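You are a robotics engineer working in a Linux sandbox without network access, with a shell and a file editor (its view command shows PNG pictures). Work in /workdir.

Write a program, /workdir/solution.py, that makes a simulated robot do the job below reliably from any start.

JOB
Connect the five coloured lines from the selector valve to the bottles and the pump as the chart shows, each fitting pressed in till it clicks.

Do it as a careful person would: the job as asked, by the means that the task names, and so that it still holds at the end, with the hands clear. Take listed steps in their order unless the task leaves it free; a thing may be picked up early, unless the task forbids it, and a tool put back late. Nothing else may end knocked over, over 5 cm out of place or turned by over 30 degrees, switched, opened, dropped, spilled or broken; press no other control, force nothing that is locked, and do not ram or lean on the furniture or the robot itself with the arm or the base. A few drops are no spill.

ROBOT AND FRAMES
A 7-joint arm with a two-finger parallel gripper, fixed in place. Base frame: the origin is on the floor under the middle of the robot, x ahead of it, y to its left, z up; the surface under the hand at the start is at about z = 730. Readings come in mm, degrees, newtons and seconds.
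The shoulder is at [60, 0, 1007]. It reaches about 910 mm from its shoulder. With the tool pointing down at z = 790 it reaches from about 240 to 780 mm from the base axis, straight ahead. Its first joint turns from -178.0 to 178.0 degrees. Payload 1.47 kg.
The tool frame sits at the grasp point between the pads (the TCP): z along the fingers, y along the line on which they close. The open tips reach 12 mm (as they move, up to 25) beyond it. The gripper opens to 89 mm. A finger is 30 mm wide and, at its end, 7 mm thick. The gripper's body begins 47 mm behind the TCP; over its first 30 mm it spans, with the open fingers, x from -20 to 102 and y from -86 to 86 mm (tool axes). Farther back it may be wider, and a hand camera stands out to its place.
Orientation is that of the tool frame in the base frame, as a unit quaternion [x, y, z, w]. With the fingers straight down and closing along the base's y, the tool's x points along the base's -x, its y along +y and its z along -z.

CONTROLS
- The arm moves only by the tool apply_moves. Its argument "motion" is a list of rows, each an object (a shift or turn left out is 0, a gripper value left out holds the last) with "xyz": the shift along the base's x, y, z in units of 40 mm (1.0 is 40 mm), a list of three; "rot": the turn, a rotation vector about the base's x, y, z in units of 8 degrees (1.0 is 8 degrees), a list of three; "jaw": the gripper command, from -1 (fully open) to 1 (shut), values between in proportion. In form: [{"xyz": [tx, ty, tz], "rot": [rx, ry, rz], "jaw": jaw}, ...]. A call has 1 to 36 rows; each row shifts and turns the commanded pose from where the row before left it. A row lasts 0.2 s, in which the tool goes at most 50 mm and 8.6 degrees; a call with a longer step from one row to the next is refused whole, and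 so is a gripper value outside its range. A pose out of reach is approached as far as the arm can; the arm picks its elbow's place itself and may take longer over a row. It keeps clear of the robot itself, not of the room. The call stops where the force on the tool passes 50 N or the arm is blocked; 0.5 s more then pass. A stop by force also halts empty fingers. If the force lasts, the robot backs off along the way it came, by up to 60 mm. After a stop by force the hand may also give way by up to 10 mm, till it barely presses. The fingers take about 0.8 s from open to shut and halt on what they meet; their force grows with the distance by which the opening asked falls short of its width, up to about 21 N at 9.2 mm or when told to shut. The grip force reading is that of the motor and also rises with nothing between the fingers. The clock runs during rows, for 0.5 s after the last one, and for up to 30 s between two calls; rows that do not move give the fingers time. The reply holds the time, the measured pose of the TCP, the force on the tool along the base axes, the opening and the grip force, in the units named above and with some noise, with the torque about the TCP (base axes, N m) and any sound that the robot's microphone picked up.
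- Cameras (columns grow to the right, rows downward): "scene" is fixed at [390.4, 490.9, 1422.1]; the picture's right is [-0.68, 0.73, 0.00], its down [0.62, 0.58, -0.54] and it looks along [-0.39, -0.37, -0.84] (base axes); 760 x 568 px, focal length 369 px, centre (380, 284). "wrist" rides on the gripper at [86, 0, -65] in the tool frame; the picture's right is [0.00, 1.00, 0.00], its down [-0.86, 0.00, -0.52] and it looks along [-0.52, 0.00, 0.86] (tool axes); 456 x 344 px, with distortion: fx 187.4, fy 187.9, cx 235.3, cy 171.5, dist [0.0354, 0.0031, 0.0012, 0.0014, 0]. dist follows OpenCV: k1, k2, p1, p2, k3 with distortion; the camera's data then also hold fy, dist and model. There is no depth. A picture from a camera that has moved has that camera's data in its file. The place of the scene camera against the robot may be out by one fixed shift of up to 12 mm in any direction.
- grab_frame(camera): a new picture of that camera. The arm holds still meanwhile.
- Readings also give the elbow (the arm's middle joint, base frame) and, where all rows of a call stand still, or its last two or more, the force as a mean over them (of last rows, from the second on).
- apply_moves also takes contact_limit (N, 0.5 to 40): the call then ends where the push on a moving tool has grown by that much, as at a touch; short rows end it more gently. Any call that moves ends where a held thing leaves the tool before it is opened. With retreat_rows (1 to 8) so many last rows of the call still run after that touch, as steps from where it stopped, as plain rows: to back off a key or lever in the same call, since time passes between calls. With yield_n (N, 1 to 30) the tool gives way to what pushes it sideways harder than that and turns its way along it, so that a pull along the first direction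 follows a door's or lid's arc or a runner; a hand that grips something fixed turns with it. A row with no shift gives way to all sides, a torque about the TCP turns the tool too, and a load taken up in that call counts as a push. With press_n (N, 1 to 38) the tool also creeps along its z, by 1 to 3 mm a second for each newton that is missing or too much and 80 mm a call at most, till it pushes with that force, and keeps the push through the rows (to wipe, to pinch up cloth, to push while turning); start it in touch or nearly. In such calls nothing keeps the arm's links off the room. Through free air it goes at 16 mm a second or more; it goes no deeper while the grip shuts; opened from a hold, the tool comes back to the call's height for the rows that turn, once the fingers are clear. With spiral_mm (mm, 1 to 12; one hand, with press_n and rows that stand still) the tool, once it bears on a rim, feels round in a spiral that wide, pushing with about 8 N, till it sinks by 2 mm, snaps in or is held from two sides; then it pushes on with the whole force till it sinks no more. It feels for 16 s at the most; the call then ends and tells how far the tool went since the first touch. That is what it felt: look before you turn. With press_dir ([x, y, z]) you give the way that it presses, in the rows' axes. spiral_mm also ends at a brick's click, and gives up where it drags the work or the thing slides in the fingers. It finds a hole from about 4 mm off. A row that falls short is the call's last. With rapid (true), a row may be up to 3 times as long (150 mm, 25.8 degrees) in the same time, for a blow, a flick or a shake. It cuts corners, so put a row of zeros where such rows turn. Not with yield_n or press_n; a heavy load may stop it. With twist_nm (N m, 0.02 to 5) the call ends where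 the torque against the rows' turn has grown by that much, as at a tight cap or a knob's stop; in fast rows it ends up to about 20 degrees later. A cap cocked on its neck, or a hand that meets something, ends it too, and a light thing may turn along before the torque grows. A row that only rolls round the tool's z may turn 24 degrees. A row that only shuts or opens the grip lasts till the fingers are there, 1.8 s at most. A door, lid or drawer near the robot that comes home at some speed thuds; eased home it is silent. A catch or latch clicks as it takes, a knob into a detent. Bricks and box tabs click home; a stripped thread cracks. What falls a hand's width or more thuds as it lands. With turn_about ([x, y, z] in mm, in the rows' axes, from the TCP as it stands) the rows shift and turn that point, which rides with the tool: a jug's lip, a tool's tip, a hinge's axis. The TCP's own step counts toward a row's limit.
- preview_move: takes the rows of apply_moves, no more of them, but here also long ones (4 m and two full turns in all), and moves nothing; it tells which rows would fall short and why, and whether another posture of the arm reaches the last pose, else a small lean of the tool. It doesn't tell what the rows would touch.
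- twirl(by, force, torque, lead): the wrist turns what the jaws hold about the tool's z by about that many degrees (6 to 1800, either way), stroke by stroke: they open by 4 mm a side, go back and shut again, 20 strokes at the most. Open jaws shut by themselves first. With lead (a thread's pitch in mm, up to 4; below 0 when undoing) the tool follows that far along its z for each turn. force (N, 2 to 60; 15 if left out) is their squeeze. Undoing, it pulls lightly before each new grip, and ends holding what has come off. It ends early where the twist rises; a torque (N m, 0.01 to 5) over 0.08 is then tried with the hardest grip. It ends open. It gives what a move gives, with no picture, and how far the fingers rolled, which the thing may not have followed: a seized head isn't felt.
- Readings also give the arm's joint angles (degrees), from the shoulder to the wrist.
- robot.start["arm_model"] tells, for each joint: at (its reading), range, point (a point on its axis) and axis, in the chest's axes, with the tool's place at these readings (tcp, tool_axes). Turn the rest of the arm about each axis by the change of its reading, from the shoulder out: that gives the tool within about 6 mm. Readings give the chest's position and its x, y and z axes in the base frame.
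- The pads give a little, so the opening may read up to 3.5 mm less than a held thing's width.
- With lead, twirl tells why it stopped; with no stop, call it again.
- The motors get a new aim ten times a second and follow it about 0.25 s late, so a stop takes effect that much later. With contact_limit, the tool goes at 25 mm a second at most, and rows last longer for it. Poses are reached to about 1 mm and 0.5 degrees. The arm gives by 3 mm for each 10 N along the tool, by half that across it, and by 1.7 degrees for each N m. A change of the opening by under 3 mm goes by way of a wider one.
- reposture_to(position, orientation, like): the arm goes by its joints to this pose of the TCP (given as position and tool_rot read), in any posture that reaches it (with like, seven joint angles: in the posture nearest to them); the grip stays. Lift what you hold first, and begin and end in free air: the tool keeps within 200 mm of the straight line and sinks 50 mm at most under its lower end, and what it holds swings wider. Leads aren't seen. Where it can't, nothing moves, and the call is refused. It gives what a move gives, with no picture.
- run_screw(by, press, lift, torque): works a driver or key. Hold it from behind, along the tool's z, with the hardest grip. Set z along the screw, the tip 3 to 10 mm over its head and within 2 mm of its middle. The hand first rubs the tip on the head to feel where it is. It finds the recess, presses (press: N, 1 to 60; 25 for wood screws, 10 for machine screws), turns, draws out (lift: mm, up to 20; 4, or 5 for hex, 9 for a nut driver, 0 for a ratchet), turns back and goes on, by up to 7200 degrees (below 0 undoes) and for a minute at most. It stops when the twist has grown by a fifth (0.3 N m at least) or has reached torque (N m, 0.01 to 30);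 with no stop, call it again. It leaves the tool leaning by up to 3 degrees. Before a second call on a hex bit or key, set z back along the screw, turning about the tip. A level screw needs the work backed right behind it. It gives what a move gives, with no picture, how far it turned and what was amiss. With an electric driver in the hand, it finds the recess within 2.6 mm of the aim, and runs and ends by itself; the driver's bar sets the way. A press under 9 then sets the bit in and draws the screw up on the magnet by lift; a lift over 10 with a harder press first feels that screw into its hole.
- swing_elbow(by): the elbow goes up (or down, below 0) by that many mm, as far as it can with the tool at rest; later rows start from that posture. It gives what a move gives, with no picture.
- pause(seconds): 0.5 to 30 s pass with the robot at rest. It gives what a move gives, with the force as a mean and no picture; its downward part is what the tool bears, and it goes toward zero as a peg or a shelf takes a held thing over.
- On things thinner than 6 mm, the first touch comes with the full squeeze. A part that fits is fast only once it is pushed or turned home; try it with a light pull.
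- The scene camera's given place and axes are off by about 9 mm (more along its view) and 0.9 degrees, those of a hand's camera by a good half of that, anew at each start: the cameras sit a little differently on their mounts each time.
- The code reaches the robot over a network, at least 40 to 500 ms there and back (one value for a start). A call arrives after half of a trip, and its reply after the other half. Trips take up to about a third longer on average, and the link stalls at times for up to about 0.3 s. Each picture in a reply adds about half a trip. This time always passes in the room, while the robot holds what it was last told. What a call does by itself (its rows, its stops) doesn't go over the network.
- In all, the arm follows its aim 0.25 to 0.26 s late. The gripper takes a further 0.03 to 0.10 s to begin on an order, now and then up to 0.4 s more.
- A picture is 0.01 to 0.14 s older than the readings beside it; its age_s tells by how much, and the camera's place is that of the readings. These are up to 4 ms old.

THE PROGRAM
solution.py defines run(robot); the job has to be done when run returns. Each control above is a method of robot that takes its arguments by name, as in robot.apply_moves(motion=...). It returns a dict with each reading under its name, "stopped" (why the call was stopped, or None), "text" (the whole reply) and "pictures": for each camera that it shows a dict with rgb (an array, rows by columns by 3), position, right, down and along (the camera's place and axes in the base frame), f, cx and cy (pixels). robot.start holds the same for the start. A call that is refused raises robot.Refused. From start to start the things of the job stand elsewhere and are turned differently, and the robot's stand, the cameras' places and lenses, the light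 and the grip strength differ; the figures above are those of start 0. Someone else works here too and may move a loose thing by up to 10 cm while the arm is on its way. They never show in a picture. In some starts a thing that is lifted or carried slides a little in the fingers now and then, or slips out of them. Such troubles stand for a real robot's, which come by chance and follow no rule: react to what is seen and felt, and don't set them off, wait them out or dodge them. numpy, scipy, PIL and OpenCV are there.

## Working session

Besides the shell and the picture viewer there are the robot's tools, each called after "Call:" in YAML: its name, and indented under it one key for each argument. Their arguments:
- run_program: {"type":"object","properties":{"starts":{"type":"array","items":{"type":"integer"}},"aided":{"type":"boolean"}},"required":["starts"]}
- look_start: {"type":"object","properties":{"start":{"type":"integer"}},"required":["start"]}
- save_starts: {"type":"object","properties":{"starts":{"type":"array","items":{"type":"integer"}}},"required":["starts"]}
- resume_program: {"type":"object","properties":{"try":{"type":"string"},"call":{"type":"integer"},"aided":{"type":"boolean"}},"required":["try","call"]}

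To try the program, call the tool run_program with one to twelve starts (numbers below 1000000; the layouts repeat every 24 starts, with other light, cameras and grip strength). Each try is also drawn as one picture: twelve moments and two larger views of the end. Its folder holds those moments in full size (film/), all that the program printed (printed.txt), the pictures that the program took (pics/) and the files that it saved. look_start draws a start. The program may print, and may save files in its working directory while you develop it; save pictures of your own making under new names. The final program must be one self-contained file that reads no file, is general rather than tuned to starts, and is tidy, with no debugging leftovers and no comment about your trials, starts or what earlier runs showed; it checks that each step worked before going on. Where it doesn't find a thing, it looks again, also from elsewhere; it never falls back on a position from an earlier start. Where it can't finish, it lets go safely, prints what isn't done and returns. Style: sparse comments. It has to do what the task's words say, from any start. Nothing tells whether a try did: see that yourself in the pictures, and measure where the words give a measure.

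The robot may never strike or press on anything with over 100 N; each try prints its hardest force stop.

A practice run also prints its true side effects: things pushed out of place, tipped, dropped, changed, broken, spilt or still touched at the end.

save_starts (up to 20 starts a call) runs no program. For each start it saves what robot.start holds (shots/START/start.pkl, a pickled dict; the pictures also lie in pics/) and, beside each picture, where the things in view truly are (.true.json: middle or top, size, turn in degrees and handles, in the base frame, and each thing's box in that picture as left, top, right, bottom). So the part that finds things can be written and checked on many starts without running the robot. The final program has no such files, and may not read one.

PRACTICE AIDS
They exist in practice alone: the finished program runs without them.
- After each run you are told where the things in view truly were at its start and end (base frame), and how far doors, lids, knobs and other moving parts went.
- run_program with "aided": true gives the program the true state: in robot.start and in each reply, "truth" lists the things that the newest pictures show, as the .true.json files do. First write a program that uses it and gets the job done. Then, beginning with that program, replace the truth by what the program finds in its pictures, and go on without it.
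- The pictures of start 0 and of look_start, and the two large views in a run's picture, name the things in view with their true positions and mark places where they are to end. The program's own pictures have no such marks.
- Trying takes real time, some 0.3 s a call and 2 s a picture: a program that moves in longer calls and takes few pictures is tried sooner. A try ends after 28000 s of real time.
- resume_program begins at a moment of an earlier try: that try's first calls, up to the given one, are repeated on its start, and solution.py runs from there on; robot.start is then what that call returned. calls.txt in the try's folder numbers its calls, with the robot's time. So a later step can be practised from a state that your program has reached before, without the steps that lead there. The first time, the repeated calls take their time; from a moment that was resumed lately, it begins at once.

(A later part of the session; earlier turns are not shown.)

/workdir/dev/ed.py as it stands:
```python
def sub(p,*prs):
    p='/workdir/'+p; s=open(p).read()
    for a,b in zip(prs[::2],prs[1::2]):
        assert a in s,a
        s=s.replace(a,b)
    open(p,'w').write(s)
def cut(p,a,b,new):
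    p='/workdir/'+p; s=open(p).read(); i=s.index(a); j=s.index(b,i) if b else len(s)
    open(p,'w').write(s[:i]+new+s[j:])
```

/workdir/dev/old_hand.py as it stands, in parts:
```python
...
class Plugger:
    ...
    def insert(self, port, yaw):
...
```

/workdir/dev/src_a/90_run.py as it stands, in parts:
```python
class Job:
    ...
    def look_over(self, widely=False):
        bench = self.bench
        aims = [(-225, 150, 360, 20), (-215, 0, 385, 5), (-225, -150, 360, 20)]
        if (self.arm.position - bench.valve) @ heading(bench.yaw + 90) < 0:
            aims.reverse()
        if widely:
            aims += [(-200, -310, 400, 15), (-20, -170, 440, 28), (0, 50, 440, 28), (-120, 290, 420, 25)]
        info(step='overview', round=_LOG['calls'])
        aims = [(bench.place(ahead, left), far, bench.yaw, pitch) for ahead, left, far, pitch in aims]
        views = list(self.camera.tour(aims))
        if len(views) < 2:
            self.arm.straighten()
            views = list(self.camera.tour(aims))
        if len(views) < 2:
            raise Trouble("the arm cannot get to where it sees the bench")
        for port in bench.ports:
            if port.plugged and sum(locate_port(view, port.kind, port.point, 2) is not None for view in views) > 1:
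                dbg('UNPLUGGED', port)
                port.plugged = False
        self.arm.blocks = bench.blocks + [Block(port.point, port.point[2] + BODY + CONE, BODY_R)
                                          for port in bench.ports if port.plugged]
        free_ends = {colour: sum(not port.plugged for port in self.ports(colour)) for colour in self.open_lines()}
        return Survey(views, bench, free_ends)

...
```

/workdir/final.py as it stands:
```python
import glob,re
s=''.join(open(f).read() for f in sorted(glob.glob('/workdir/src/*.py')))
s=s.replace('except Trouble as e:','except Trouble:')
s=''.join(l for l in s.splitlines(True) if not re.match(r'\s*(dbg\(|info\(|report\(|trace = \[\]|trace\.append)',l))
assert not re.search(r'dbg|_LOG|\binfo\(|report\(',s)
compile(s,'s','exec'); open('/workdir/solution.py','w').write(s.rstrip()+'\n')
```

```bash
cd /workdir && python3 - <<'E'
import sys; sys.path.insert(0,'dev')
from ed import sub
sub('src/90_run.py', "aims += [(-200, -310, 400, 15), (-20, -170, 440, 28), (0, 50, 440, 28), (-120, 290, 420, 25)]",
 "aims += [(-200, -310, 400, 15), (-20, -170, 440, 28), (0, 50, 440, 28), (-120, 290, 420, 25), (-40, -30, 470, 45)]")
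E
python3 final.py && wc solution.py && sed -n 1,520p solution.py
```

```text
 1584  9770 80520 solution.py
"""Plugs the coloured lines into the selector valve, the bottles and the pump as the chart shows.

Lengths are in mm and angles in degrees, in the robot's base frame.
"""
import itertools
from dataclasses import dataclass

import cv2
import numpy as np
from scipy import ndimage
from scipy.optimize import least_squares, linear_sum_assignment
from scipy.spatial import KDTree
from scipy.spatial.transform import Rotation

TABLE = 730.0
UP = np.array([0.0, 0.0, 1.0])

# Ports: height over the table; the valve's ports lie on a circle.
PORT_HEIGHT = {"valve": 60.0, "pump": 100.0, "bottle": 110.0}
PORT_CIRCLE = 38.0

# Labels: how far behind its port each lies, and its width.
LABEL = {"pump": (41.5, 54.0), "bottle": (-17.0, 37.0)}

# Fittings: lengths of nose, body and cone, and radii.
NOSE, BODY, CONE = 10.0, 22.0, 8.0
NOSE_R, BODY_R, TUBE_R = 2.5, 6.5, 2.0

# A tube runs straight for STUB from a fitting's middle. From there it drags the other fitting
# along when that is farther than TAUT, and pushes it away when it is nearer than SLACK.
TUBE, STUB, TAUT, SLACK = 360.0, 65.0, 330.0, 235.0
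GIVE = 10.0
PAINT = {"red": (205, 72, 68), "yellow": (230, 193, 60), "green": (66, 152, 92), "blue": (64, 102, 192)}
COLOURS = [*PAINT, "white"]

# Tracing a tube: the step, and what a hidden stretch counts for.
STRIDE, UNSEEN = 6.0, 0.12

# Fingers, nearly shut: reach beyond the TCP and half width.
FINGER_TIP, FINGER_HALF = 25.0, 14.5
WIDE, AJAR = 89.0, 23.0

# Grips: how far the fingers lean from square to a fitting, and roll about it.
# At a low port only a good lean keeps the hand off the table.
LOW_GRIPS = [(20, 0), (15, 0), (15, 3), (15, -3)]
HIGH_GRIPS = [(16, 0), (10, 0), (4, 0), (10, 6), (10, -6), (4, 6), (4, -6), (6, 10), (6, -10), (12, 10), (12, -10)]


class Trouble(Exception):
    """A step did not work."""


def unit(v):
    return v / np.linalg.norm(v, axis=-1, keepdims=True)


def heading(angle):
    return np.stack([np.cos(np.radians(angle)), np.sin(np.radians(angle)), np.zeros_like(angle, float)], -1)


def bearing(v):
    return np.degrees(np.arctan2(v[..., 1], v[..., 0]))


def wrap(angle):
    return (angle + 180.0) % 360.0 - 180.0


def at_height(p, z):
    return p * (1, 1, 0) + z * UP


def apart(p, q):
    return np.linalg.norm((p - q)[..., :2], axis=-1)


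def turn(vector):
    return Rotation.from_rotvec(vector, degrees=True).as_matrix()


def tool_axes(yaw, pitch, roll=0.0):
    """Fingers down and camera toward yaw; pitch swings the fingers up that way, roll sideways."""
    ahead = heading(yaw)
    side = np.cross(ahead, UP)
    return turn(ahead * roll) @ turn(side * pitch) @ np.column_stack([ahead, side, -UP])


def waypoints(stops, step, swing):
    """Poses (position, stance) after the first stop, at most so many mm and degrees apart."""
    poses = []
    for (p, s), (q, t) in zip(stops, stops[1:]):
        s, t = np.array(s, float), np.array(t, float)
        count = int(max(np.linalg.norm(q - p) / step, np.linalg.norm(t - s) / swing)) + 1
        poses += [(p + (q - p) * k / count, s + (t - s) * k / count) for k in range(1, count + 1)]
    return poses


@dataclass
class Block:
    """An upright obstacle: a rectangle grown by a radius."""
    centre: np.ndarray
    top: float
    radius: float = 0.0
    half: tuple = (0.0, 0.0)
    yaw: float = 0.0

    def beside(self, points):
        axes = np.column_stack([heading(self.yaw), heading(self.yaw + 90)])
        out = np.abs((points - self.centre) @ axes) - self.half
        return np.linalg.norm(np.maximum(out, 0), axis=-1) + np.minimum(out.max(-1), 0) - self.radius

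    def corners(self):
        rim = [self.centre + self.radius * heading(self.yaw + a) + turn(self.yaw * UP) @ (np.sign(heading(a)) * (*self.half, 0))
               for a in range(15, 360, 30)]
        return np.array([at_height(p, z) for p in rim for z in (TABLE, self.top)])

    def distance(self, points):
        side, above = self.beside(points), points[..., 2] - self.top
        return np.hypot(np.maximum(side, 0), np.maximum(above, 0)) + np.minimum(np.maximum(side, above), 0)


class Cloud:
    """Points on hanging tubes as an obstacle, which gives way a little."""

    def __init__(self, tubes):
        points = np.vstack([np.zeros((1, 3))] + tubes)
        self.tree, self.flat = KDTree(points), KDTree(points[:, :2])

    def beside(self, points):
        return self.flat.query(points[..., :2])[0] + GIVE

    def distance(self, points):
        return self.tree.query(points)[0] + GIVE


def finger_balls(gap):
    return np.array([(x, s * (gap / 2 + 4), z, r) for s in (-1, 1) for x in (-10, 0, 10)
                     for z, r in ((20, 4.5), (10, 5.5), (0, 6))])


def hand_balls(gap):
    """Spheres (x, y, z, radius) in the tool frame that cover the hand behind its fingertips."""
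    balls = [(89, 0, -82, 21), (58, 0, -104, 8), (0, 0, -175, 42), (0, 0, -215, 40), (0, 0, -255, 40)]
    for s in (-1, 1):
        balls += [(x, s * (gap / 2 + y), z, 8) for x in (-7, 7) for y, z in ((5, -12), (10, -28))]
        balls += [(0, s * (gap / 2 + 24), -33, 9), (0, s * (gap / 2 + 39), -45, 10)]
        balls += [(-46, 8 * s, z, 12) for z in (-91, -109)]
        for x, y, z in ((10, 38, -58), (15, 37, -85), (19, 35, -112), (22, 32, -140)):
            balls += [(s * x, k * y, z, 13) for k in (-1, -0.5, 0, 0.5, 1)]
    return np.array(balls, float)


def clearance(blocks, balls, position, axes):
    centres = position + balls[:, :3] @ axes.T
    return min((float((b.distance(centres) - balls[:, 3]).min()) for b in blocks), default=np.inf)


class Kinematics:
    """The arm's joints, for choosing postures that keep off the joint limits and the bench."""

    def __init__(self, start):
        model, chest = start["arm_model"], np.array(start["chest position"])
        self.home = np.array(model["at"])
        self.low, self.high = np.array(model["range"], float).T
        self.points = np.array(model["point"]) + chest
        self.axes = np.array([unit(a) for a in model["axis"]])
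        self.tcp = np.array(model["tcp"]) + chest
        self.tool = Rotation.from_quat(start["tool_rot"]).as_matrix()
        self.shoulder = self.points[0]
        self.seeds = np.random.default_rng(0).uniform(
            [-30, -20, -35, 70, -100, -90, -170], [30, 60, 35, 160, 100, 110, 170], (120, 7))

    def forward(self, joints):
        rot, shift = np.tile(np.eye(3), (len(joints), 1, 1)), np.zeros((len(joints), 3))
        points, axes = [], []
        for j in range(7):
            points.append(rot @ self.points[j] + shift)
            axes.append(rot @ self.axes[j])
            rot = rot @ turn(np.outer(joints[:, j] - self.home[j], self.axes[j]))
            shift = points[-1] - rot @ self.points[j]
        return rot @ self.tcp + shift, rot @ self.tool, np.stack(points, 1), np.stack(axes, 1)

    def postures(self, position, axes, blocks, leeway=0):
        """Usable postures for a pose of the tool, and a cost for each."""
        joints = self.seeds.copy()
        joints[:, 0] += bearing(position - self.shoulder)
        for _ in range(22):
            tcp, tool, points, hinges = self.forward(joints)
            twist = Rotation.from_matrix(axes @ tool.transpose(0, 2, 1)).as_rotvec()
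            error = np.hstack([(position - tcp) / 300, twist])
            jac = np.concatenate([np.cross(hinges, tcp[:, None] - points) / 300, hinges], 2)
            step = jac @ np.linalg.solve(jac.transpose(0, 2, 1) @ jac + 1e-3 * np.eye(6), error[..., None])
            step = np.degrees(step[..., 0])
            step /= np.maximum(1, np.abs(step).max(1, keepdims=True) / 25)
            joints = np.clip(joints + step, self.low + 4, self.high - 4)
        elbow, wrist = points[:, 3], points[:, 5]
        forearm = wrist[:, None] + np.linspace(0, 1, 7)[:, None] * (elbow - wrist)[:, None]
        room = np.min([forearm[..., 2] - TABLE] + [b.distance(forearm) for b in blocks], axis=(0, 2)) - 55
        margin = np.minimum(joints - self.low, self.high - joints)
        # The stand's mast rises behind the shoulder, so the elbow stays ahead of it or well to its side.
        ahead, aside, raised = (elbow - self.shoulder).T
        ahead = ahead + 0.5 * np.maximum(np.abs(aside) - 150, 0)
        inside_out = np.maximum(0, np.abs(joints[:, 4]) - 60) * (joints[:, 5] < 0)
        cost = ((np.maximum(0, 22 - margin) ** 2).sum(1) * 4 + np.maximum(0, 50 - room) ** 2
                + np.maximum(0, -20 - ahead) ** 2 + joints[:, 2] ** 2 * 0.2 + inside_out ** 2 * 2
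                + np.maximum(0, joints[:, 3] - 148) ** 2 + np.maximum(0, -joints[:, 5]))
        good = (np.linalg.norm(error, axis=1) < 2e-3) & (room > 15) & (raised > 45) & (ahead > -70)
        good &= (inside_out < 10 + leeway) & (np.abs(joints[:, 2]) < 40 + leeway / 3) & (margin[:, 5] > 11 - leeway / 2)
        return joints[good], cost[good]

    def plan(self, starts, poses, blocks, leeway=0):
        """The smoothest chain of postures from one of these through the poses; empty if there is none."""
        layer, total, history = np.array(starts), np.zeros(len(starts)), []
        for position, axes in poses:
            options, cost = self.postures(position, axes, blocks, leeway)
            if not len(options) or not np.isfinite(total).any():
                return []
            step = options[:, None] - layer[None]
            through = total + (step ** 2).sum(2) + np.where(np.abs(step).max(2) > 50, np.inf, 0)
            history.append((options, through.argmin(1)))
            layer, total = options, through.min(1) + cost
        index, chain = total.argmin(), []
        for options, parent in reversed(history):
            chain.append(options[index])
            index = parent[index]
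        return chain[::-1] if np.isfinite(total.min()) else []


class Arm:
    """Moves the robot and keeps its latest readings. A stance is (yaw, pitch, roll) of the tool."""

    def __init__(self, robot):
        self.robot = robot
        self.kinematics = Kinematics(robot.start)
        self.blocks, self.trail = [], []
        self.sounds, self.strain = "", 0.0
        self.note(robot.start)
        self.stance = np.array([self.natural(bearing(self.axes[:, 0]), self.position), 0.0, 0.0])

    def note(self, reply):
        self.position = np.array(reply["position"], float)
        self.axes = Rotation.from_quat(reply["tool_rot"]).as_matrix()
        self.force = np.array(reply.get("mean force", reply["wrist_force"]), float)
        self.joints = np.array(reply["joint angles"], float)
        self.opening = reply["opening"]
        self.sounds += str(reply.get("heard", ""))
        return reply["stopped"]

    def outward(self, position):
        return bearing(position - self.kinematics.shoulder)

    def natural(self, yaw, position):
        """The same yaw, within half a turn of the arm's own direction."""
        return self.outward(position) + wrap(yaw - self.outward(position))

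    def shift(self, *steps, rest=3, **options):
        rows = [{"xyz": [float(c) / 40 for c in step]} for step in list(steps) + [np.zeros(3)] * rest]
        return self.note(self.robot.apply_moves(motion=rows, **options))

    def glide(self, position, stance=None, pace=20.0, **options):
        """A short straight move."""
        stance = self.stance if stance is None else np.array(stance, float)
        way = position - self.position
        twist = Rotation.from_matrix(tool_axes(*stance) @ self.axes.T).as_rotvec(degrees=True)
        count = int(min(33, max(np.linalg.norm(way) / pace, np.linalg.norm(twist) / 6) + 1))
        row = {"xyz": (way / count / 40).tolist(), "rot": (twist / count / 8).tolist()}
        self.stance = stance
        return self.note(self.robot.apply_moves(motion=[row] * count + [{"xyz": [0, 0, 0]}] * 3, **options))

    def settle_at(self, position, stance=None):
        self.glide(position, stance, pace=10)
        for _ in range(3):
            if np.linalg.norm(position - self.position) > 0.6:
                self.shift(0.6 * (position - self.position))

    def jaws(self, gap):
        self.note(self.robot.apply_moves(motion=[{"jaw": 1 - 2 * gap / WIDE}]))

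    def postures(self, position, stance):
        return self.kinematics.postures(position, tool_axes(*stance), self.blocks)[0]

    def can_pass(self, stops):
        poses = [(p, tool_axes(*s)) for p, s in waypoints(stops, 90, 20)]
        return bool(self.kinematics.plan(self.postures(*stops[0]), poses, self.blocks))

    def route(self, stops, later=()):
        """Legs from here through stops, each (position, stance), in postures that also suit the later stops."""
        here = [(self.position, self.stance)]
        poses = waypoints(here + list(stops) + list(later), 90, 20)
        chain = self.kinematics.plan([self.joints], [(p, tool_axes(*s)) for p, s in poses], self.blocks, 15)
        return [(p, s, q) for (p, s), q in zip(waypoints(here + list(stops), 90, 20), chain)]

    def leg(self, position, stance, joints):
        """True if the hand gets there unhindered."""
        quaternion = Rotation.from_matrix(tool_axes(*stance)).as_quat()
        try:
            stopped = self.note(self.robot.reposture_to(
                position=position.tolist(), orientation=quaternion.tolist(), like=joints.tolist()))
            self.stance = stance
        except self.robot.Refused:
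            stopped = self.glide(position, stance)
        self.strain = max(self.strain, np.linalg.norm(self.force))
        return not stopped and np.linalg.norm(self.force) < 7 and np.linalg.norm(position - self.position) < 15

    def follow(self, legs, holding=False):
        """Goes along the legs, and all the way back if the hand is held up."""
        self.trail = [(self.position, self.stance, self.joints)]
        if not legs:
            raise Trouble("the arm has no way there")
        highest = max(legs, key=lambda leg: leg[0][2])
        for leg in legs:
            if not self.leg(*leg):
                self.retrace()
                raise Trouble("the hand was held up on its way")
            if holding and self.opening < BODY_R:
                raise Trouble("the fitting slipped out of the fingers")
            self.trail.append(leg)
            if leg is highest and self.position[2] > TABLE + 280 and self.opening < AJAR - 5:
                # A line that is lifted off the table swings for a moment.
                self.note(self.robot.pause(seconds=4))

    def retrace(self):
        if self.trail:
            self.glide(*self.trail.pop()[:2], pace=12)
            all(self.leg(*earlier) for earlier in reversed(self.trail))
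        self.trail = []

    def bridges(self, start, end):
        """Stops to put between two others, so that the wrist passes through straight in the arm's own plane."""
        yield []
        for steepest, shares in itertools.product((90, 58), ((0.3, 0.75), (0.02, 0.5), (0.5, 0.98))):
            points = [start[0] + (end[0] - start[0]) * share for share in shares]
            yield [(p, np.array([self.outward(p), min(stop[1][1], steepest), 0.0])) for p, stop in zip(points, (start, end))]

    def way_to(self, position, stance, later=()):
        """Legs that take the hand there, over everything on the bench."""
        goal = (position, np.array([self.natural(stance[0], position), stance[1], stance[2]]))
        if not self.postures(*goal).size:
            return []
        up, over = [(at_height(p, max(p[2], TABLE + 190)), s) for p, s in ((self.position, self.stance), goal)]
        rise = [up] if up[0][2] > self.position[2] + 5 else []
        sink = [over, goal] if over[0][2] > position[2] else [goal]
        return next(filter(None, (self.route(rise + bridge + sink, later) for bridge in self.bridges(up, over))), [])

    def straighten(self):
        """Rises clear of the bench, and goes by the joints to an easy posture with the fingers down."""
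        height, stance = max(self.position[2], TABLE + 290), np.array([self.outward(self.position), 0, 0])
        self.glide(at_height(self.position, height))
        position = at_height(self.kinematics.shoulder + 480 * heading(stance[0]), height)
        joints, cost = self.kinematics.postures(position, tool_axes(*stance), self.blocks)
        if len(joints):
            self.leg(position, stance, joints[(cost + ((joints - self.joints) ** 2).sum(1)).argmin()])

    def travel(self, position, stance):
        self.follow(self.way_to(position, stance))


class Camera:
    """The hand camera. Its mount is a shift from the TCP and a turn, both in its own stated axes."""

    def __init__(self, arm):
        self.arm = arm
        picture = arm.robot.start["pictures"]["wrist"]
        stated = np.column_stack([picture[k] for k in ("right", "down", "along")])
        self.nominal = np.concatenate([(picture["position"] - arm.position) @ stated, np.zeros(3)])
        self.mount = self.nominal.copy()
        self.place = (picture["position"] - arm.position) @ arm.axes
        self.sight = picture["along"] @ arm.axes

    def look(self):
        self.arm.note(self.arm.robot.pause(seconds=0.5))
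        return View(self, self.arm.robot.grab_frame(camera="wrist")["pictures"]["wrist"])

    def look_at(self, point, distance, yaw, pitch):
        position = point - tool_axes(yaw, pitch) @ (self.place + self.sight * distance)
        self.arm.travel(position, (yaw, pitch, 0.0))
        return self.look()

    def tour(self, aims):
        """Views for those aims of look_at that the arm can reach."""
        for aim in aims:
            try:
                view = self.look_at(*aim)
            except Trouble:
                continue
            yield view


class View:
    """A white-balanced picture of the hand camera, with the pose that it was taken from."""

    def __init__(self, camera, picture):
        self.camera = camera
        self.tcp, self.tool, self.opening = camera.arm.position, camera.arm.axes, camera.arm.opening
        self.stated = np.column_stack([picture[k] for k in ("right", "down", "along")])
        self.focal = np.array([picture["f"], picture.get("fy", picture["f"])])
        self.middle = np.array([picture["cx"], picture["cy"]])
        self.dist = np.array(picture.get("dist", np.zeros(5)), float)
        rgb = np.asarray(picture["rgb"], np.float32)
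        lit = rgb[(rgb.min(2) > 45) & (rgb.max(2) < 245)]
        cast = lit / lit.mean(1, keepdims=True)
        grey = np.abs(cast - 1).max(1) < 0.12
        self.rgb = rgb / np.median(cast[grey], axis=0) if grey.sum() > 500 else rgb
        self.tints, self.thin = {}, {}

    def tint(self, colour):
        """For each pixel, about 1 where it has a line's colour and 0 where it has not."""
        if colour not in self.tints:
            if colour == "white":
                light = self.rgb.min(2)
                around = cv2.medianBlur(light.clip(0, 255).astype(np.uint8), 45).astype(np.float32)
                tint = (light - around) / np.minimum(0.8 * around, 250 - around).clip(40, None)
            else:
                chroma = self.rgb - self.rgb.mean(2, keepdims=True)
                paint = PAINT[colour] - np.mean(PAINT[colour])
                astray = np.linalg.norm(np.cross(chroma, unit(paint)), axis=2)
                tint = (chroma @ unit(paint) - 1.5 * np.maximum(astray - 6, 0)) / np.linalg.norm(paint)
            self.tints[colour] = tint.clip(0, 1.2).astype(np.float32)
        return self.tints[colour]

    def ridges(self, colour):
        """The thin parts of a tint."""
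        if colour not in self.thin:
            tint = cv2.GaussianBlur(self.tint(colour), (0, 0), 0.8)
            broad = cv2.morphologyEx(tint, cv2.MORPH_OPEN, np.ones((11, 11), np.uint8))
            self.thin[colour] = np.where(self.unblocked() > 0, tint - broad + UNSEEN * broad, UNSEEN)
        return self.thin[colour]

    def pose(self, mount=None):
        mount = self.camera.mount if mount is None else mount
        return self.tcp + self.stated @ mount[:3], self.stated @ turn(mount[3:])

    def project(self, points, mount=None):
        origin, axes = self.pose(mount)
        local = (points - origin) @ axes
        x, y = np.moveaxis(local[..., :2] / np.maximum(local[..., 2:], 1.0), -1, 0).clip(-4, 4)
        k1, k2, p1, p2, k3 = self.dist
        r2 = x * x + y * y
        gain = 1 + r2 * (k1 + r2 * (k2 + r2 * k3))
        bent = [x * gain + 2 * p1 * x * y + p2 * (r2 + 2 * x * x),
                y * gain + 2 * p2 * x * y + p1 * (r2 + 2 * y * y)]
        return np.stack(bent, -1) * self.focal + self.middle

    def rays(self, pixels):
        """Where the pixels' rays meet the plane one unit before the camera."""
        return cv2.undistortPoints(((np.array(pixels) - self.middle) / self.focal)[:, None], np.eye(3), self.dist)[:, 0]

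    def unblocked(self, blocks=()):
        """Mask of the pixels that neither the hand nor the blocks cover."""
        mask = np.ones(self.rgb.shape[:2], np.uint8)
        inner, reach = self.opening / 2 - 1, FINGER_TIP + 1 - 12 * (self.opening / WIDE) ** 3
        boxes = [((-25, 25), (-52, 52), (-60, -44))]
        for s in (-1, 1):
            boxes += [((-16, 16), (s * inner, s * (inner + 14)), (-25, reach)),
                      ((-16, 16), (s * inner * 0.6, s * (inner + 24)), (-48, -12)),
                      ((-8, 8), (s * inner, s * (inner + 50)), (-55, -25))]
        solids = [self.tcp + np.array(list(itertools.product(*box))) @ self.tool.T for box in boxes]
        for corners in solids + [block.corners() for block in blocks]:
            cv2.fillConvexPoly(mask, cv2.convexHull(self.project(corners).round().astype(np.int32)), 0)
        return mask


class Plan:
    """A view redrawn as seen from above, on the level plane through centre; yaw points up in it."""

    def __init__(self, view, centre, reach, step, yaw=0.0, blocks=()):
        ticks = np.arange(-round(reach / step), round(reach / step) + 1) * step
        self.step, self.yaw = step, yaw
        self.points = centre - ticks[:, None, None] * heading(yaw) + ticks[None, :, None] * heading(yaw - 90)
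        self.radius = np.hypot(*np.meshgrid(ticks, ticks))
        self.pixels = view.project(self.points).astype(np.float32)
        self.rgb = self.redraw(view.rgb)
        self.seen = cv2.remap(view.unblocked(blocks), self.pixels, None, cv2.INTER_NEAREST) > 0

    def redraw(self, image):
        return cv2.remap(image, self.pixels, None, cv2.INTER_LINEAR, borderMode=cv2.BORDER_REPLICATE)

    def ring(self, inner, outer):
        ticks = np.arange(-int(outer / self.step), int(outer / self.step) + 1) * self.step
        radius = np.hypot(*np.meshgrid(ticks, ticks))
        return ((radius >= inner) & (radius <= outer)).astype(np.uint8)

    def ring_mean(self, image, inner, outer):
        kernel = self.ring(inner, outer)
        return cv2.filter2D(image.astype(np.float32), -1, kernel / kernel.sum())


def peaks(score, least, spacing, most=8):
    """Indices of the local maxima of a score, best first, so many cells apart."""
    score, found = score.copy(), []
    while score.max() > least and len(found) < most:
        index = np.unravel_index(score.argmax(), score.shape)
        found.append(index)
        cv2.circle(score, index[::-1], spacing, least - 1, -1)
    return found


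def sample(image, pixels, outside=0):
    return ndimage.map_coordinates(image, np.moveaxis(pixels, -1, 0)[::-1], order=1, cval=outside)


@dataclass(eq=False)
class Port:
    kind: str
    point: np.ndarray
    yaw: float = 0.0
    name: str = ""
    colour: str = ""
    plugged: bool = False


def face_mask(rgb, kind):
    """Pixels in the colour of the face around a port: blue on bottles, beige elsewhere."""
    r, g, b = np.moveaxis(rgb, -1, 0)
    if kind == "bottle":
        return (b > 1.45 * r) & (b > 1.35 * g) & (b > 50)
    glare = ((r > 243) & (r > b)) | (rgb.mean(-1) > 248)
    return ((b < 0.91 * r) | glare) & (b > 0.55 * r) & (g > 0.85 * r) & (g < 1.06 * r) & (r > 90)
```

```bash
cd /workdir && sed -n 895,1260p solution.py
```

```text
    def cover(self, colour, points):
        """How strongly another line's colour shows on top of these points."""
        def shown(c):
            return np.median([sample(view.tint(c), view.project(points)) for view in self.views], 0)

        return max((shown(other) - shown(colour)).max(initial=0) for other in self.tubes)


def plain_part(trace):
    """A traced tube up to where it fades."""
    return trace[:np.argmax(np.cumsum(np.append(0, np.minimum(trace[:, 3], 0.3) - 0.15)))]


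class Bench:
    """What stands on the bench, found by looking."""

    def __init__(self, arm, camera):
        self.arm, self.camera = arm, camera
        self.sightings = []
        self.ports = self.seek_valve()
        self.valve_ports = list(self.ports)
        spoke = bearing(self.ports[0].point - self.valve)
        self.calibrate()
        self.yaw = wrap(self.ports[0].yaw + bearing(self.ports[0].point - self.valve) - spoke)
        self.seek_single_ports(self.seek_chart())
        self.blocks = self.obstacles()
        arm.blocks = list(self.blocks)

    @property
    def valve(self):
        return np.mean([port.point for port in self.valve_ports], 0)

    def place(self, ahead, left, height=0.0):
        """A point given from the valve's foot, along the bench's axes."""
        return at_height(self.valve + ahead * heading(self.yaw) + left * heading(self.yaw + 90), TABLE + height)

    def seek_valve(self):
        arm, level = self.arm, TABLE + PORT_HEIGHT["valve"]
        yaws = arm.outward(arm.position) + np.array([0, -30, 30, -60, -15, 15, 60, -90])
        for view in self.camera.tour((at_height(arm.kinematics.shoulder + 540 * heading(y), level), 400, y, 31)
                                     for y in yaws):
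            guesses = [g for g in find_valve(view) if find_valve_ports(view, g, 0.1)]
            for guess in guesses:
                for close in self.camera.tour([(guess, 215, arm.outward(guess), 31)]):
                    points = find_valve_ports(close, guess, 0.3)
                    ports = read_valve(close, points) if points else []
                    if ports:
                        self.sight(close, ports)
                        return ports
        raise Trouble("the selector valve was not found")

    def sight(self, view, ports, offset=0.0):
        seen = []
        for port in ports:
            point = locate_port(view, port.kind, port.point + offset, 8)
            if point is not None:
                self.sightings.append((view, port, view.project(point)))
                seen.append(port)
        return seen

    def calibrate(self):
        """Views the valve from several sides, which pins down both it and the camera's mount."""
        good, outward = 0, self.arm.outward(self.valve)
        sides = ((235, 75, 12), (330, 0, 25), (235, -85, 12), (240, 0, 68), (240, 35, 45), (240, -35, 45), (220, 0, 15))
        for view in self.camera.tour((self.valve, far, outward + swing, pitch) for far, swing, pitch in sides):
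            points = find_valve_ports(view, self.valve, 0.2)
            if points and len(self.sight(view, self.ports, np.mean(points, 0) - self.valve)) >= 3:
                good += 1
                scatter = adjust(self.camera, self.ports, self.sightings)
                if good >= 4 and scatter < 0.5:
                    return
        raise Trouble("the valve's ports could not be measured")

    def seek_chart(self):
        """Gives each valve port its colour; returns, for each colour, a picture of its other port's name."""
        spots = ((190, -110), (200, -180), (260, -90), (140, -110), (200, -10), (320, -90), (200, -290), (200, 120))
        points = [self.place(*spot, 30) for spot in spots]
        for view in self.camera.tour((point, 380, self.arm.outward(point), 79) for point in points):
            rows = read_chart(view)
            if rows:
                for port in self.valve_ports:
                    port.colour = next(colour for colour, number, _ in rows if number == port.name)
                return {colour: word for colour, _, word in rows}
        raise Trouble("the chart could not be read")

    def seek_single_ports(self, words):
        spots = ((-110, 0), (-110, -170), (-110, 170), (-220, -100), (-220, 100), (-30, 0))
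        for view in self.camera.tour((self.place(*spot, 60), 370, self.yaw, 31) for spot in spots):
            self.sight(view, self.ports)
            for port in sorted(find_single_ports(view, self.valve), key=lambda p: p.point @ heading(self.yaw + 90)):
                new = min(apart(port.point, known.point) for known in self.ports) > 30
                if new and (port.point - self.valve) @ heading(self.yaw) < 50 and len(self.ports) < 2 * len(words):
                    self.inspect(port, view, words)
            if len(self.ports) == 2 * len(words):
                adjust(self.camera, self.ports, self.sightings)
                return
        raise Trouble("the bottles and the pump were not all found")

    def inspect(self, port, view, words):
        """Measures a port from close by, and keeps it if the chart names its label."""
        yaw = self.arm.outward(port.point)
        for close in self.camera.tour([(port.point - 25 * heading(yaw), 175, yaw, 31)]):
            point = locate_port(close, port.kind, port.point, 12)
            if point is None:
                return
            port.point, port.yaw, port.name = point, self.yaw, port.kind
            match, port.colour = max((label_likeness(close, port, word), colour) for colour, word in words.items())
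            if match > 0.72 and sum(known.colour == port.colour for known in self.ports) < 2:
                self.ports.append(port)
                self.sight(view, [port])
                self.sight(close, self.ports)

    def obstacles(self):
        ahead, valve = heading(self.yaw), self.valve
        blocks = [Block(valve, valve[2], 50), Block(valve, TABLE + 36, 0, (56, 56), self.yaw)]
        for port in self.ports:
            point, top = port.point, port.point[2]
            if port.kind == "pump":
                blocks += [Block(point, top, 0, (13, 17), self.yaw),
                           Block(point + 51 * ahead, top, 0, (40, 29), self.yaw)]
            elif port.kind == "bottle":
                blocks += [Block(point - 5 * ahead, top, 27), Block(point + 32 * ahead, top, 0, (7, 9), self.yaw),
                           Block(point, TABLE + 6, 0, (40, 37), self.yaw)]
        return blocks


def grasp_pose(fitting, grip):
    """The pads on the body's sides, behind its shoulder and clear of the table; camera on the tube's side."""
    lean, roll = grip
    stance = np.array([bearing(-fitting.axis), np.clip(fitting.dip - lean, -26, 10), roll])
    axes = tool_axes(*stance)
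    normal = unit(np.cross(fitting.axis, axes[:, 1]))
    position = fitting.centre + fitting.axis * (BODY / 2 - 2.5) - 5 * normal - axes @ (-FINGER_HALF, 0, FINGER_TIP)
    lowest = position[2] - np.abs(axes[2]) @ (FINGER_HALF, AJAR / 2 + 7, FINGER_TIP)
    return position + normal * max(TABLE + 0.5 - lowest, 0) / normal[2], stance


def over_port(held, port, yaw, height):
    """The pose that holds the fitting upright with its tip that high over the port."""
    stance = np.array([yaw, np.degrees(np.arctan2(-held.axis[0], held.axis[2])), 0.0])
    return port.point + height * UP - tool_axes(*stance) @ held.tip, stance


def doubles_back(line, index):
    """True if the line comes back over this point of itself; taken there, it would wind round a finger."""
    return (apart(line[index + 5:], line[index]) < 16).any()


@dataclass(eq=False)
class Move:
    """A fitting, its port and that of its other end, how the fingers take it, and the stops on the way."""
    fitting: Fitting
    port: Port
    partner: Port
    grip: tuple
    stops: list
    cost: float


class Planner:
    """Chooses which fitting goes where, and by a way that leaves the line's other end easy to pick up."""

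    def __init__(self, arm, bench, survey):
        self.arm, self.bench, self.survey = arm, bench, survey
        self.balls = np.vstack([finger_balls(AJAR), hand_balls(AJAR)])
        # Where the lines lie at first there is certainly table.
        lying = np.vstack(list(survey.tubes.values())) @ turn(bench.yaw * UP)
        low, high = np.percentile(lying, (1, 99), axis=0)
        self.zone = Block(turn(bench.yaw * UP) @ (low + high) / 2, TABLE, 0, (high - low)[:2] / 2 + (0, 30), bench.yaw)

    def room(self, position, stance, clutter=()):
        return clearance(self.arm.blocks + list(clutter), self.balls, position, tool_axes(*stance))

    def clear(self, stops, least=12, clutter=()):
        return all(self.room(*pose, clutter) > least for pose in waypoints(stops, 20, 8))

    def merit(self, colour, spots, anchor):
        """How well a fitting could be picked up at each spot, with its tube leading toward the anchor."""
        line = spots[:, None] + unit(at_height(anchor - spots, 0))[:, None] * np.array([0, 20, 70, 120])[:, None]
        tall = np.min([block.beside(line) for block in self.bench.blocks if block.top > TABLE + 20], 0)
        tall = np.minimum(tall, self.survey.hanging.beside(line))
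        margin = np.minimum((tall - (40, 45, 50, 30)).min(1), -self.zone.beside(spots) - 10)
        free = KDTree(self.survey.others(colour)[:, :2]).query(line[:, :2, :2])[0].min(1)
        return np.minimum(margin, 35 + 0.1 * margin) + 0.8 * np.minimum(free, 30)

    def best_spot(self, colour, anchor, distance, former):
        spots = at_height(anchor + distance * heading(np.arange(0, 360, 2)), TABLE + BODY_R)
        return spots[(self.merit(colour, spots, anchor) - 0.1 * np.abs(apart(spots, former) - 130)).argmax()]

    def grasp(self, fitting, grips, original=None):
        """The first of the grips that leaves the hand room, and a cost; the grip is None if none does."""
        poses = [grasp_pose(fitting, grip) for grip in grips]
        clutter = self.survey.clutter(original or fitting)
        rooms = [min(self.room(p + UP * h, s, clutter) for h in (0, 30, 60, 100)) for p, s in poses]
        best = int(np.argmax(np.minimum(rooms, 5)))
        body = fitting.centre + np.outer((-12, -6, 0, 6), fitting.axis)
        covered = self.survey.cover(fitting.colour, body + BODY_R * UP) > 0.15 or self.survey.hanging.beside(body).min() < 28
        if rooms[best] < (-1 if original else 1) or covered and not original:
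            return None, np.inf
        position, stance = poses[best]
        heels = position + np.array([(10, y, FINGER_TIP) for y in (-16, -10, 10, 16)]) @ tool_axes(*stance).T
        underfoot = apart(self.survey.others(fitting.colour)[:, None], heels).min() < 6
        return grips[best], 2 * max(8 - rooms[best], 0) + 12 * underfoot

    def plug_yaws(self, held, port):
        """Directions from which hand and arm can get at the port, best first."""
        blocks, rated = self.arm.blocks, []
        for yaw in self.bench.yaw + np.arange(-70, 36, 7):
            position, stance = over_port(held, port, yaw, -NOSE)
            axes = tool_axes(*stance)
            taller = [block for block in blocks if block.top > port.point[2] + 2]
            room = min(clearance(taller, finger_balls(AJAR), position, axes) + 3,
                       clearance(blocks, hand_balls(AJAR), position, axes))
            strain = self.arm.kinematics.postures(position, axes, blocks)[1] if room > 3 else []
            if len(strain):
                rated.append((min(strain) / 20 - min(room, 13) + 0.03 * abs(yaw - self.bench.yaw), yaw))
        return [yaw for _, yaw in sorted(rated)]

    def run_in(self, held, port):
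        """The last stops before a port: the hand tips up, in the arm's plane or the port's, and comes in from the front."""
        for yaw, back in itertools.product(self.plug_yaws(held, port)[:5], (90, 60, 30, 0)):
            end = over_port(held, port, yaw, 10)
            fronts = end[0] - back * heading(yaw) + np.outer(range(12, 140, 15), UP)
            outward, pitch = self.arm.outward(fronts[0]), end[1][1]
            for tipped in ((outward, pitch, 0), (outward, min(pitch, 58), 0), (yaw, pitch, 0)):
                stances = np.array([(tipped[0], 25, 0), tipped, end[1]])
                stops = next(filter(self.clear, ([(front, stance) for stance in stances] for front in fronts)), None)
                if stops and self.arm.can_pass(stops + [end]):
                    return stops + [end]
        return []

    def detours(self, lifted, towing):
        """Pairs of stops to choose from. A high first stop lifts the whole line off the table."""
        def grid(*ticks):
            points = np.array([self.bench.place(*p) for p in itertools.product(*ticks)])
            return points[np.abs(apart(points, self.arm.kinematics.shoulder) - 510) < 210]

        def upright(points):
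            return np.outer(self.arm.outward(points), (1, 0, 0))

        lows = grid(range(-320, -90, 35), range(-385, 386, 35), (80, 150, 220))
        highs = grid((-290, -255, -220), range(-240, 241, 60), [390])[:None if towing else 0]
        firsts = np.repeat(highs, len(lows), 0)
        seconds = np.tile(lows, (len(highs) + 1, 1))
        return [(np.vstack([(lifted[0] + lows) / 2, firsts]), np.vstack([(lifted[1] + upright(lows)) / 2, upright(firsts)])),
                (seconds, upright(seconds))]

    def towing(self, held, poses, spots, pinned):
        """Where the other end gets to as the hand goes through the poses, how far it is dragged, and the most slack."""
        dragged = slack = 0.0
        rise = np.degrees(np.arcsin(held.axis[2]))
        for position, stance in poses:
            ahead, pitch = heading(stance[..., 0]), np.radians(stance[..., 1:2])
            slope = pitch + np.radians(rise)
            bend = position + ahead * (FINGER_TIP * np.sin(pitch) + STUB * np.cos(slope)) + UP * (0.8 * STUB * np.sin(slope) - 15)
            height, distance = (bend - spots)[:, 2], apart(bend, spots) + 1e-6
            far, near = (np.sqrt(np.maximum(length ** 2 - height ** 2, 1)) for length in (TAUT, SLACK))
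            dragged, slack = dragged + np.maximum(distance - far, 0), np.maximum(slack, TAUT - np.hypot(height, distance))
            if not pinned:
                spots = spots + at_height(spots - bend, 0) * (np.clip(distance, near, far) / distance - 1)[:, None]
        return spots, dragged, slack

    def move(self, fitting, port, partner):
        """The best way to take a fitting to a port; None if there is none."""
        arm, survey = self.arm, self.survey
        grips = LOW_GRIPS if port.kind == "valve" else HIGH_GRIPS
        grips = [grip for grip in grips if arm.postures(*grasp_pose(fitting, grip)).size]
        grip, cost = self.grasp(fitting, grips) if grips else (None, np.inf)
        if grip is None:
            return None
        position, stance = grasp_pose(fitting, grip)
        stance[0] = arm.natural(stance[0], position)
        held = fitting.in_tool(position, tool_axes(*stance))
        run_in = self.run_in(held, port)
        if not run_in:
            return None
        lifted = (position + 45 * UP, stance)
        vias = self.detours(lifted, not partner.plugged)
        stops = [lifted] + vias + run_in
        poses = [(p + (q - p) * share, s + (t - s) * share) for (p, s), (q, t) in zip(stops, stops[1:])
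                 for share in np.linspace(0.1, 1, 10)]
        costs = 0.03 * sum(np.linalg.norm(q - p, axis=-1) for (p, _), (q, _) in zip(stops, stops[1:]))
        if partner.plugged:
            _, dragged, _ = self.towing(held, poses, np.tile(partner.point + STUB * UP, (len(costs), 1)), True)
            costs += dragged + np.maximum(np.linalg.norm(vias[1][0] - partner.point, axis=1) - 280, 0)
        else:
            other = [f.centre for f in survey.fittings[fitting.colour] if f is not fitting]
            start = other[0] if other else np.vstack([fitting.centre, survey.tubes[fitting.colour]])[-1]
            spots, dragged, slack = self.towing(held, poses, np.tile(at_height(start, TABLE + BODY_R), (len(costs), 1)), False)
            tube = vias[1][0] + (spots - vias[1][0]) * np.linspace(0.1, 0.9, 9)[:, None, None]
            snags = np.min([block.distance(tube) for block in self.bench.blocks], (0, 1)) < 15
            # Where an end comes down is hard to foresee if it has to turn round.
            turned = np.abs(wrap(bearing(vias[0][0] - start) - bearing(vias[1][0] - vias[0][0]))) > 110
            costs += 0.6 * np.maximum(slack - 50, 0) + 0.03 * dragged + 40 * snags + 25 * turned * (vias[0][0][:, 2] > TABLE + 300)
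            costs -= self.merit(fitting.colour, spots, port.point)
            cost += 40 * (survey.cover(fitting.colour, survey.tubes[fitting.colour]) > 0.12) + 25 * (port.kind == "valve")
        least = min(12, self.room(*lifted, [survey.hanging]) - 1)
        for _ in range(40):
            index = costs.argmin()
            stops = [lifted] + [(p[index], s[index]) for p, s in vias] + run_in
            if (self.clear(stops[:3], least, [survey.hanging]) and self.clear(stops[2:4])
                    and arm.can_pass([(position, stance)] + stops)):
                return Move(fitting, port, partner, grip, stops, cost + costs[index])
            costs += sum(weight * (p == p[index]).all(1) for weight, (p, _) in zip((5, 100), vias))
        return None

    def pinch(self, colour, line, clutter, tried):
        """The first point of a line that the hand can get at to pinch it, as its index and the pose."""
        arm, others = self.arm, self.survey.others(colour)
        ports = np.array([port.point for port in self.bench.ports])
        for index in [2] * bool(self.survey.fittings[colour]) + list(range(8, len(line) - 2, 2)):
            point = line[index] if line[index, 2] > TABLE + 9 else at_height(line[index], TABLE + TUBE_R)
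            if (np.linalg.norm(np.vstack([others, *tried]) - point, axis=1).min() < 20 or doubles_back(line, index)
                    or np.linalg.norm(ports + BODY * UP - point, axis=1).min() < STUB or self.survey.hanging.beside(point) < 28):
                continue
            along = bearing(line[index + 2] - line[index - 2])
            rolls = (0, 25, -25) if point[2] > TABLE + 12 else (0, 6, -6)
            swings = (0, 25, -25) if index > 2 else (0, 10, -10)
            for roll, swing, pitch, back in itertools.product(rolls, swings, (0, 20, -20), (0, 180)):
                stance = np.array([arm.natural(along + swing + back, point), pitch, roll])
                axes = tool_axes(*stance)
                position = point - axes @ (-0.6 * np.sign(pitch) * FINGER_HALF, 0, 0.6 * FINGER_TIP)
                position[2] = max(position[2], TABLE + 0.2 + np.abs(axes[2]) @ (FINGER_HALF, AJAR / 2 + 7, FINGER_TIP))
                if (all(self.room(position + h * UP, stance, clutter) > 3 for h in range(0, 150, 20))
                        and arm.way_to(position + 30 * UP, stance)):
                    return index, position, stance
        return None


class Hand:
    """Picks fittings up, presses them into ports, and pulls lines into the open."""

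    def __init__(self, arm, camera, planner):
        self.arm, self.camera, self.planner = arm, camera, planner
        self.held, self.idle, self.ways_in = None, arm.force, {}

    def pick(self, fitting, grip, later=()):
        arm, planner = self.arm, self.planner
        position, stance = grasp_pose(fitting, grip)
        arm.jaws(AJAR)
        arm.follow(arm.way_to(at_height(position + 60 * fitting.axis, TABLE + 190), stance * (1, 0, 0))
                   or arm.way_to(at_height(position, TABLE + 190), stance))
        views = [self.camera.look()]
        seen = fit_fitting(fitting, views, ())
        if seen.quality < 0.45 or apart(seen.centre, fitting.centre) > 8:
            raise Trouble("the fitting is no longer where it was seen")
        arm.follow(arm.way_to(position + 35 * UP, stance, later))
        views.append(self.camera.look())
        seen = fit_fitting(fitting, views, ())
        if apart(seen.centre, fitting.centre) < 3:
            seen = fit_fitting(fitting, views + planner.survey.views, planner.bench.blocks)
        if seen.quality < 0.45 or apart(seen.centre, fitting.centre) > 8 or planner.grasp(seen, [grip], fitting)[0] is None:
            raise Trouble("the fitting is no longer where it was seen")
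        position, stance = grasp_pose(seen, grip)
        stance[0] = arm.stance[0] + wrap(stance[0] - arm.stance[0])
        if arm.glide(position + 5 * UP, stance, pace=5, contact_limit=6) or np.linalg.norm(arm.force) > 6:
            raise Trouble("the fingers came down on something")
        arm.settle_at(position, stance)
        arm.jaws(0)
        held = seen.in_tool(arm.position, arm.axes)
        if abs(arm.opening - 2 * BODY_R) < 2:
            self.held = Fitting(held.colour, held.centre * (1, 0, 1), unit(held.axis * (1, 0, 1)))
            arm.trail = []
            arm.glide(position + 25 * UP, pace=8)
        self.check_grip()
```

```bash
cd /workdir && cat src/80_hand.py
```

```text
class Hand:
    """Picks fittings up, presses them into ports, and pulls lines into the open."""

    def __init__(self, arm, camera, planner):
        self.arm, self.camera, self.planner = arm, camera, planner
        self.held, self.idle, self.ways_in = None, arm.force, {}

    def pick(self, fitting, grip, later=()):
        arm, planner = self.arm, self.planner
        position, stance = grasp_pose(fitting, grip)
        arm.jaws(AJAR)
        arm.follow(arm.way_to(at_height(position + 60 * fitting.axis, TABLE + 190), stance * (1, 0, 0))
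                   or arm.way_to(at_height(position, TABLE + 190), stance))
        info(step='over', colour=fitting.colour)
        views = [self.camera.look()]
        seen = fit_fitting(fitting, views, ())
        if seen.quality < 0.45 or apart(seen.centre, fitting.centre) > 8:
            raise Trouble("the fitting is no longer where it was seen")
        arm.follow(arm.way_to(position + 35 * UP, stance, later))
        info(step='pre')
        views.append(self.camera.look())
        seen = fit_fitting(fitting, views, ())
        dbg('close', round(seen.quality, 2), seen.centre - fitting.centre, round(seen.dip))
        if apart(seen.centre, fitting.centre) < 3:
            seen = fit_fitting(fitting, views + planner.survey.views, planner.bench.blocks)
        dbg('fresh', round(seen.quality, 2), seen.centre - fitting.centre, round(seen.dip), round(fitting.dip))
        if seen.quality < 0.45 or apart(seen.centre, fitting.centre) > 8 or planner.grasp(seen, [grip], fitting)[0] is None:
            raise Trouble("the fitting is no longer where it was seen")
        position, stance = grasp_pose(seen, grip)
        stance[0] = arm.stance[0] + wrap(stance[0] - arm.stance[0])
        if arm.glide(position + 5 * UP, stance, pace=5, contact_limit=6) or np.linalg.norm(arm.force) > 6:
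            raise Trouble("the fingers came down on something")
        arm.settle_at(position, stance)
        dbg('touch', arm.position - position, arm.force)
        arm.jaws(0)
        dbg('grasp', arm.position - position, arm.force, arm.opening)
        held = seen.in_tool(arm.position, arm.axes)
        if abs(arm.opening - 2 * BODY_R) < 2:
            self.held = Fitting(held.colour, held.centre * (1, 0, 1), unit(held.axis * (1, 0, 1)))
            arm.trail = []
            arm.glide(position + 25 * UP, pace=8)
        self.check_grip()

    def check_grip(self):
        if abs(self.arm.opening - 2 * BODY_R) >= 2:
            raise Trouble("the fingers do not hold the fitting well")

    def plug(self, move):
        arm, port = self.arm, move.port
        self.pick(move.fitting, move.grip, move.stops)
        info(step='grasp'); self.camera.look()
        arm.follow(arm.route(move.stops[:-1], move.stops[-1:]), holding=True)
        self.check_grip()
        info(step='front', held=(self.held.centre, self.held.axis)); self.camera.look()
        yaw = move.stops[-1][1][0]
        if arm.glide(*over_port(self.held, port, yaw, 10), pace=12):
            raise Trouble("the hand was held up on its way")
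        self.seat(port, yaw)
        self.held, port.plugged = None, True
        self.ways_in[port] = move.stops[3:-1] + [(arm.position, arm.stance)]
        self.release()
        # A tug at the tube draws its other end partly out.
        tugged, arm.strain = arm.strain > 4.5, 0.0
        if tugged and move.partner.plugged:
            self.press_again(move.partner)

    def press_again(self, port):
        """Goes back to a seated fitting by the way that it came, and presses it home."""
        arm = self.arm
        first, *stops, (position, stance) = self.ways_in[port]
        stops.append((position - 50 * tool_axes(*stance)[:, 2], stance))
        dbg('TROUBLE press again', port.name)
        arm.follow(arm.way_to(*first, stops))
        arm.follow(arm.route(stops, [(position, stance)]))
        info(step='again'); self.camera.look()
        if not self.slip_to(position + 3 * UP):
            raise Trouble("the hand was held up on its way")
        arm.jaws(0)
        dbg('again', arm.position - position, arm.force, arm.opening)
        self.check_grip()
        self.ease(self.idle + 13 * UP)
        dbg('again', arm.position - position, arm.force, arm.opening)
        self.ease(self.idle + UP)
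        self.release()

    def seat(self, port, yaw):
        """Feels for the hole around where it should be, and presses the fitting in."""
        position, stance = over_port(self.held, port, yaw, 0)
        self.idle, light = self.arm.force, 14 if port.kind == "valve" else 20
        grid = [(1.5 * i - 0.6, 1.7 * (j + i % 2 / 2)) for i in range(-4, 5) for j in range(-3, 3)]
        for along, across in sorted(grid, key=lambda g: np.hypot(g[0] + 0.4, 1.8 * g[1]))[:17]:
            aim = position + along * heading(yaw) + across * heading(yaw + 90)
            for side in (0, 75, -75, 180, 30, None):
                clicked, sunk, jump = self.press(aim, stance, 26 if side is None else light)
                # A fitting jumps home as it clicks, unless a tube is caught under its shoulder.
                if clicked and (jump > 2.9 or side is None) and self.holds_fast(3 if side is None else 0.5):
                    return
                self.withdraw(aim)
                if sunk < 4 or side is None:
                    break
                self.clear_port(aim, heading(yaw + side))
        raise Trouble("the fitting did not go in")

    def press(self, aim, stance, force):
        """Pushes down in steps; tells if it clicked, and how far it sank since the first touch and in the last two steps."""
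        arm = self.arm
        arm.settle_at(aim + 2.5 * UP, stance)
        arm.sounds, touched, depths = "", np.inf, [0.0, 0.0]
        trace = []
        for _ in range(22):
            push = arm.force - self.idle
            stopped = arm.shift(np.array([0.2 * push[0], 0.2 * push[1], -2.0]))
            push, depth = arm.force - self.idle, aim[2] - arm.position[2]
            depths.append(depth)
            trace.append((round(depth, 1), round(push[2], 1)))
            if push[2] > 1.2:
                touched = min(touched, depth)
            if "snap" in arm.sounds or push[2] > (force if depth - touched > 0.8 else 6.5):
                break
            if stopped or min(depth, touched) > 0.7 * NOSE or depth > 1.5 * NOSE:
                self.withdraw(aim)
                raise Trouble("the fitting has shifted in the fingers")
        dbg('press', ' '.join(f'{a}/{b}' for a, b in trace), (arm.position - aim)[:2], arm.opening)
        return "snap" in arm.sounds, depth - touched, depth - depths[-3]

    def holds_fast(self, play):
        """Tries the fitting with a light pull, and presses it home again."""
        arm = self.arm
        self.ease(self.idle + UP)
        seat = arm.position[2]
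        self.ease(self.idle - 3.5 * UP)
        dbg('pull', arm.force - self.idle, round(arm.position[2] - seat, 1))
        if arm.position[2] > seat + 4 or "pop" in arm.sounds:
            return False
        self.ease(self.idle + 12 * UP)
        dbg('home', arm.force - self.idle, round(arm.position[2] - seat, 1))
        home = arm.position[2] < seat + play
        self.ease(self.idle + UP)
        return home

    def withdraw(self, aim):
        self.ease(self.idle)
        self.arm.glide(at_height(self.arm.position, aim[2] + 5), pace=6)
        self.check_grip()

    def clear_port(self, aim, side):
        """Lifts the fitting so that its tube settles anew, then comes in low and ploughs other tubes off the port."""
        arm = self.arm

        def farthest(way):
            ends = (aim + reach * way for reach in (28, 21, 14))
            return next((end for end in ends if self.planner.clear([(p, arm.stance) for p in (aim, end, end + 70 * UP)], 1)), aim)

        dbg('TROUBLE clear port', farthest(-side) - aim, farthest(side) - aim)
        arm.settle_at(aim + 0.5 * UP)
        self.plough(farthest(-side))
        for point in (arm.position + 70 * UP, arm.position):
            arm.glide(point, pace=5, contact_limit=4)
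        self.plough(farthest(side))
        self.plough(aim)
        info(step='plough'); self.camera.look()
        self.check_grip()

    def plough(self, goal):
        """Skims toward the goal, a little higher wherever the nose catches."""
        arm = self.arm
        for _ in range(60):
            if apart(goal, arm.position) < 1.5:
                break
            way = heading(bearing(goal - arm.position))
            arm.shift(0.7 * UP - 0.3 * way if np.linalg.norm(arm.force - self.idle) > 1.8 else 1.5 * way)
        dbg('   at', arm.position - goal, arm.force)

    def release(self):
        """Backs away from a seated fitting, and feels for a way out if a tube is looped round a finger."""
        arm = self.arm
        _, side, along = arm.axes.T
        slack = arm.position - 14 * along + 2 * UP
        arm.jaws(AJAR)
        for way in (-46 * along, 90 * UP, 75 * UP + 45 * side, 75 * UP - 45 * side, 60 * (UP - along)):
            arm.glide(slack, pace=5)
            if self.slip_to(slack + way):
                break
            dbg('TROUBLE hooked', arm.position - slack, arm.force)

    def slip_to(self, goal):
        """Moves gently; False if something keeps pulling at the hand."""
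        for _ in range(8):
            if not self.arm.glide(goal, pace=5, contact_limit=3):
                break
            if np.linalg.norm(self.arm.force) > 2.5:
                return False
        return True

    def ease(self, goal):
        """Moves until the force on the tool is about the goal."""
        for _ in range(8):
            excess = self.arm.force - goal
            if np.linalg.norm(excess) < 1.8:
                break
            self.arm.shift(np.clip(excess * (0.15, 0.15, 0.45), -5, 5))

    def put_back(self):
        self.arm.retrace()
        self.arm.glide(at_height(self.arm.position, TABLE + 33), pace=6, contact_limit=8)

    def let_go(self):
        self.arm.jaws(AJAR)
        self.held = None
        self.arm.glide(self.arm.position - 45 * self.arm.axes[:, 2], pace=10)

    def fetch(self, line, pinch, anchor, spot, end_seen):
        """Pinches a line and brings its first end to the spot; an end that is not seen is lifted well clear."""
        arm = self.arm
        index, position, stance = pinch
        arm.jaws(AJAR)
        arm.travel(position + 30 * UP, stance)
        info(step='pinch'); self.camera.look()
        arm.glide(position, pace=6, contact_limit=10)
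        arm.jaws(0)
        dbg('pinch', index, len(line), position, stance, arm.opening, arm.force, end_seen)
        if arm.opening < 1:
            raise Trouble("the fingers missed the line")
        traced = np.inf if end_seen else (len(line) - index) * STRIDE + np.linalg.norm(line[-1] - anchor) - 30
        leash = max(min(traced, TUBE - index * STRIDE), 50)
        loose = max(TUBE - leash, 20)
        back = heading(bearing(anchor - spot))
        swing = wrap(bearing(back) - bearing(line[index + 2] - line[index - 2]))
        aside = np.clip(arm.stance[0] + swing - arm.outward(spot), -150, 150)

        def within_leash(point, height):
            rise = np.clip(TABLE + height - anchor[2], -0.8 * leash, 0.8 * leash)
            reach = min(apart(point, anchor), np.sqrt(leash ** 2 - rise ** 2))
            return anchor + reach * heading(bearing(point - anchor)) + rise * UP

        def route(yaw):
            stops, turned = [(arm.position + 5 * UP, arm.stance)], np.array([yaw, 0, 0])
            if loose > 140 or not end_seen:
                stops += [(within_leash(position, 130 + loose), arm.stance * (1, 0, 0)), (within_leash(spot, 130 + loose), turned)]
            for height in np.arange(36 + 0.15 * loose, 130 + loose, 15):
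                goal = within_leash(spot + 0.7 * loose * back, height)
                low = [(goal, stops[-1][1]), (goal, turned)]
                if self.planner.clear(stops[-1:] + low, 2):
                    return arm.route(stops + low)
            return arm.route(stops)

        arm.glide(arm.position + 25 * UP, pace=8)
        arm.follow(next(filter(None, (route(arm.outward(spot) + share * aside) for share in (1, 0.7, 0.3))), []))
        info(step='fetched'); self.camera.look()
        self.let_go()
```

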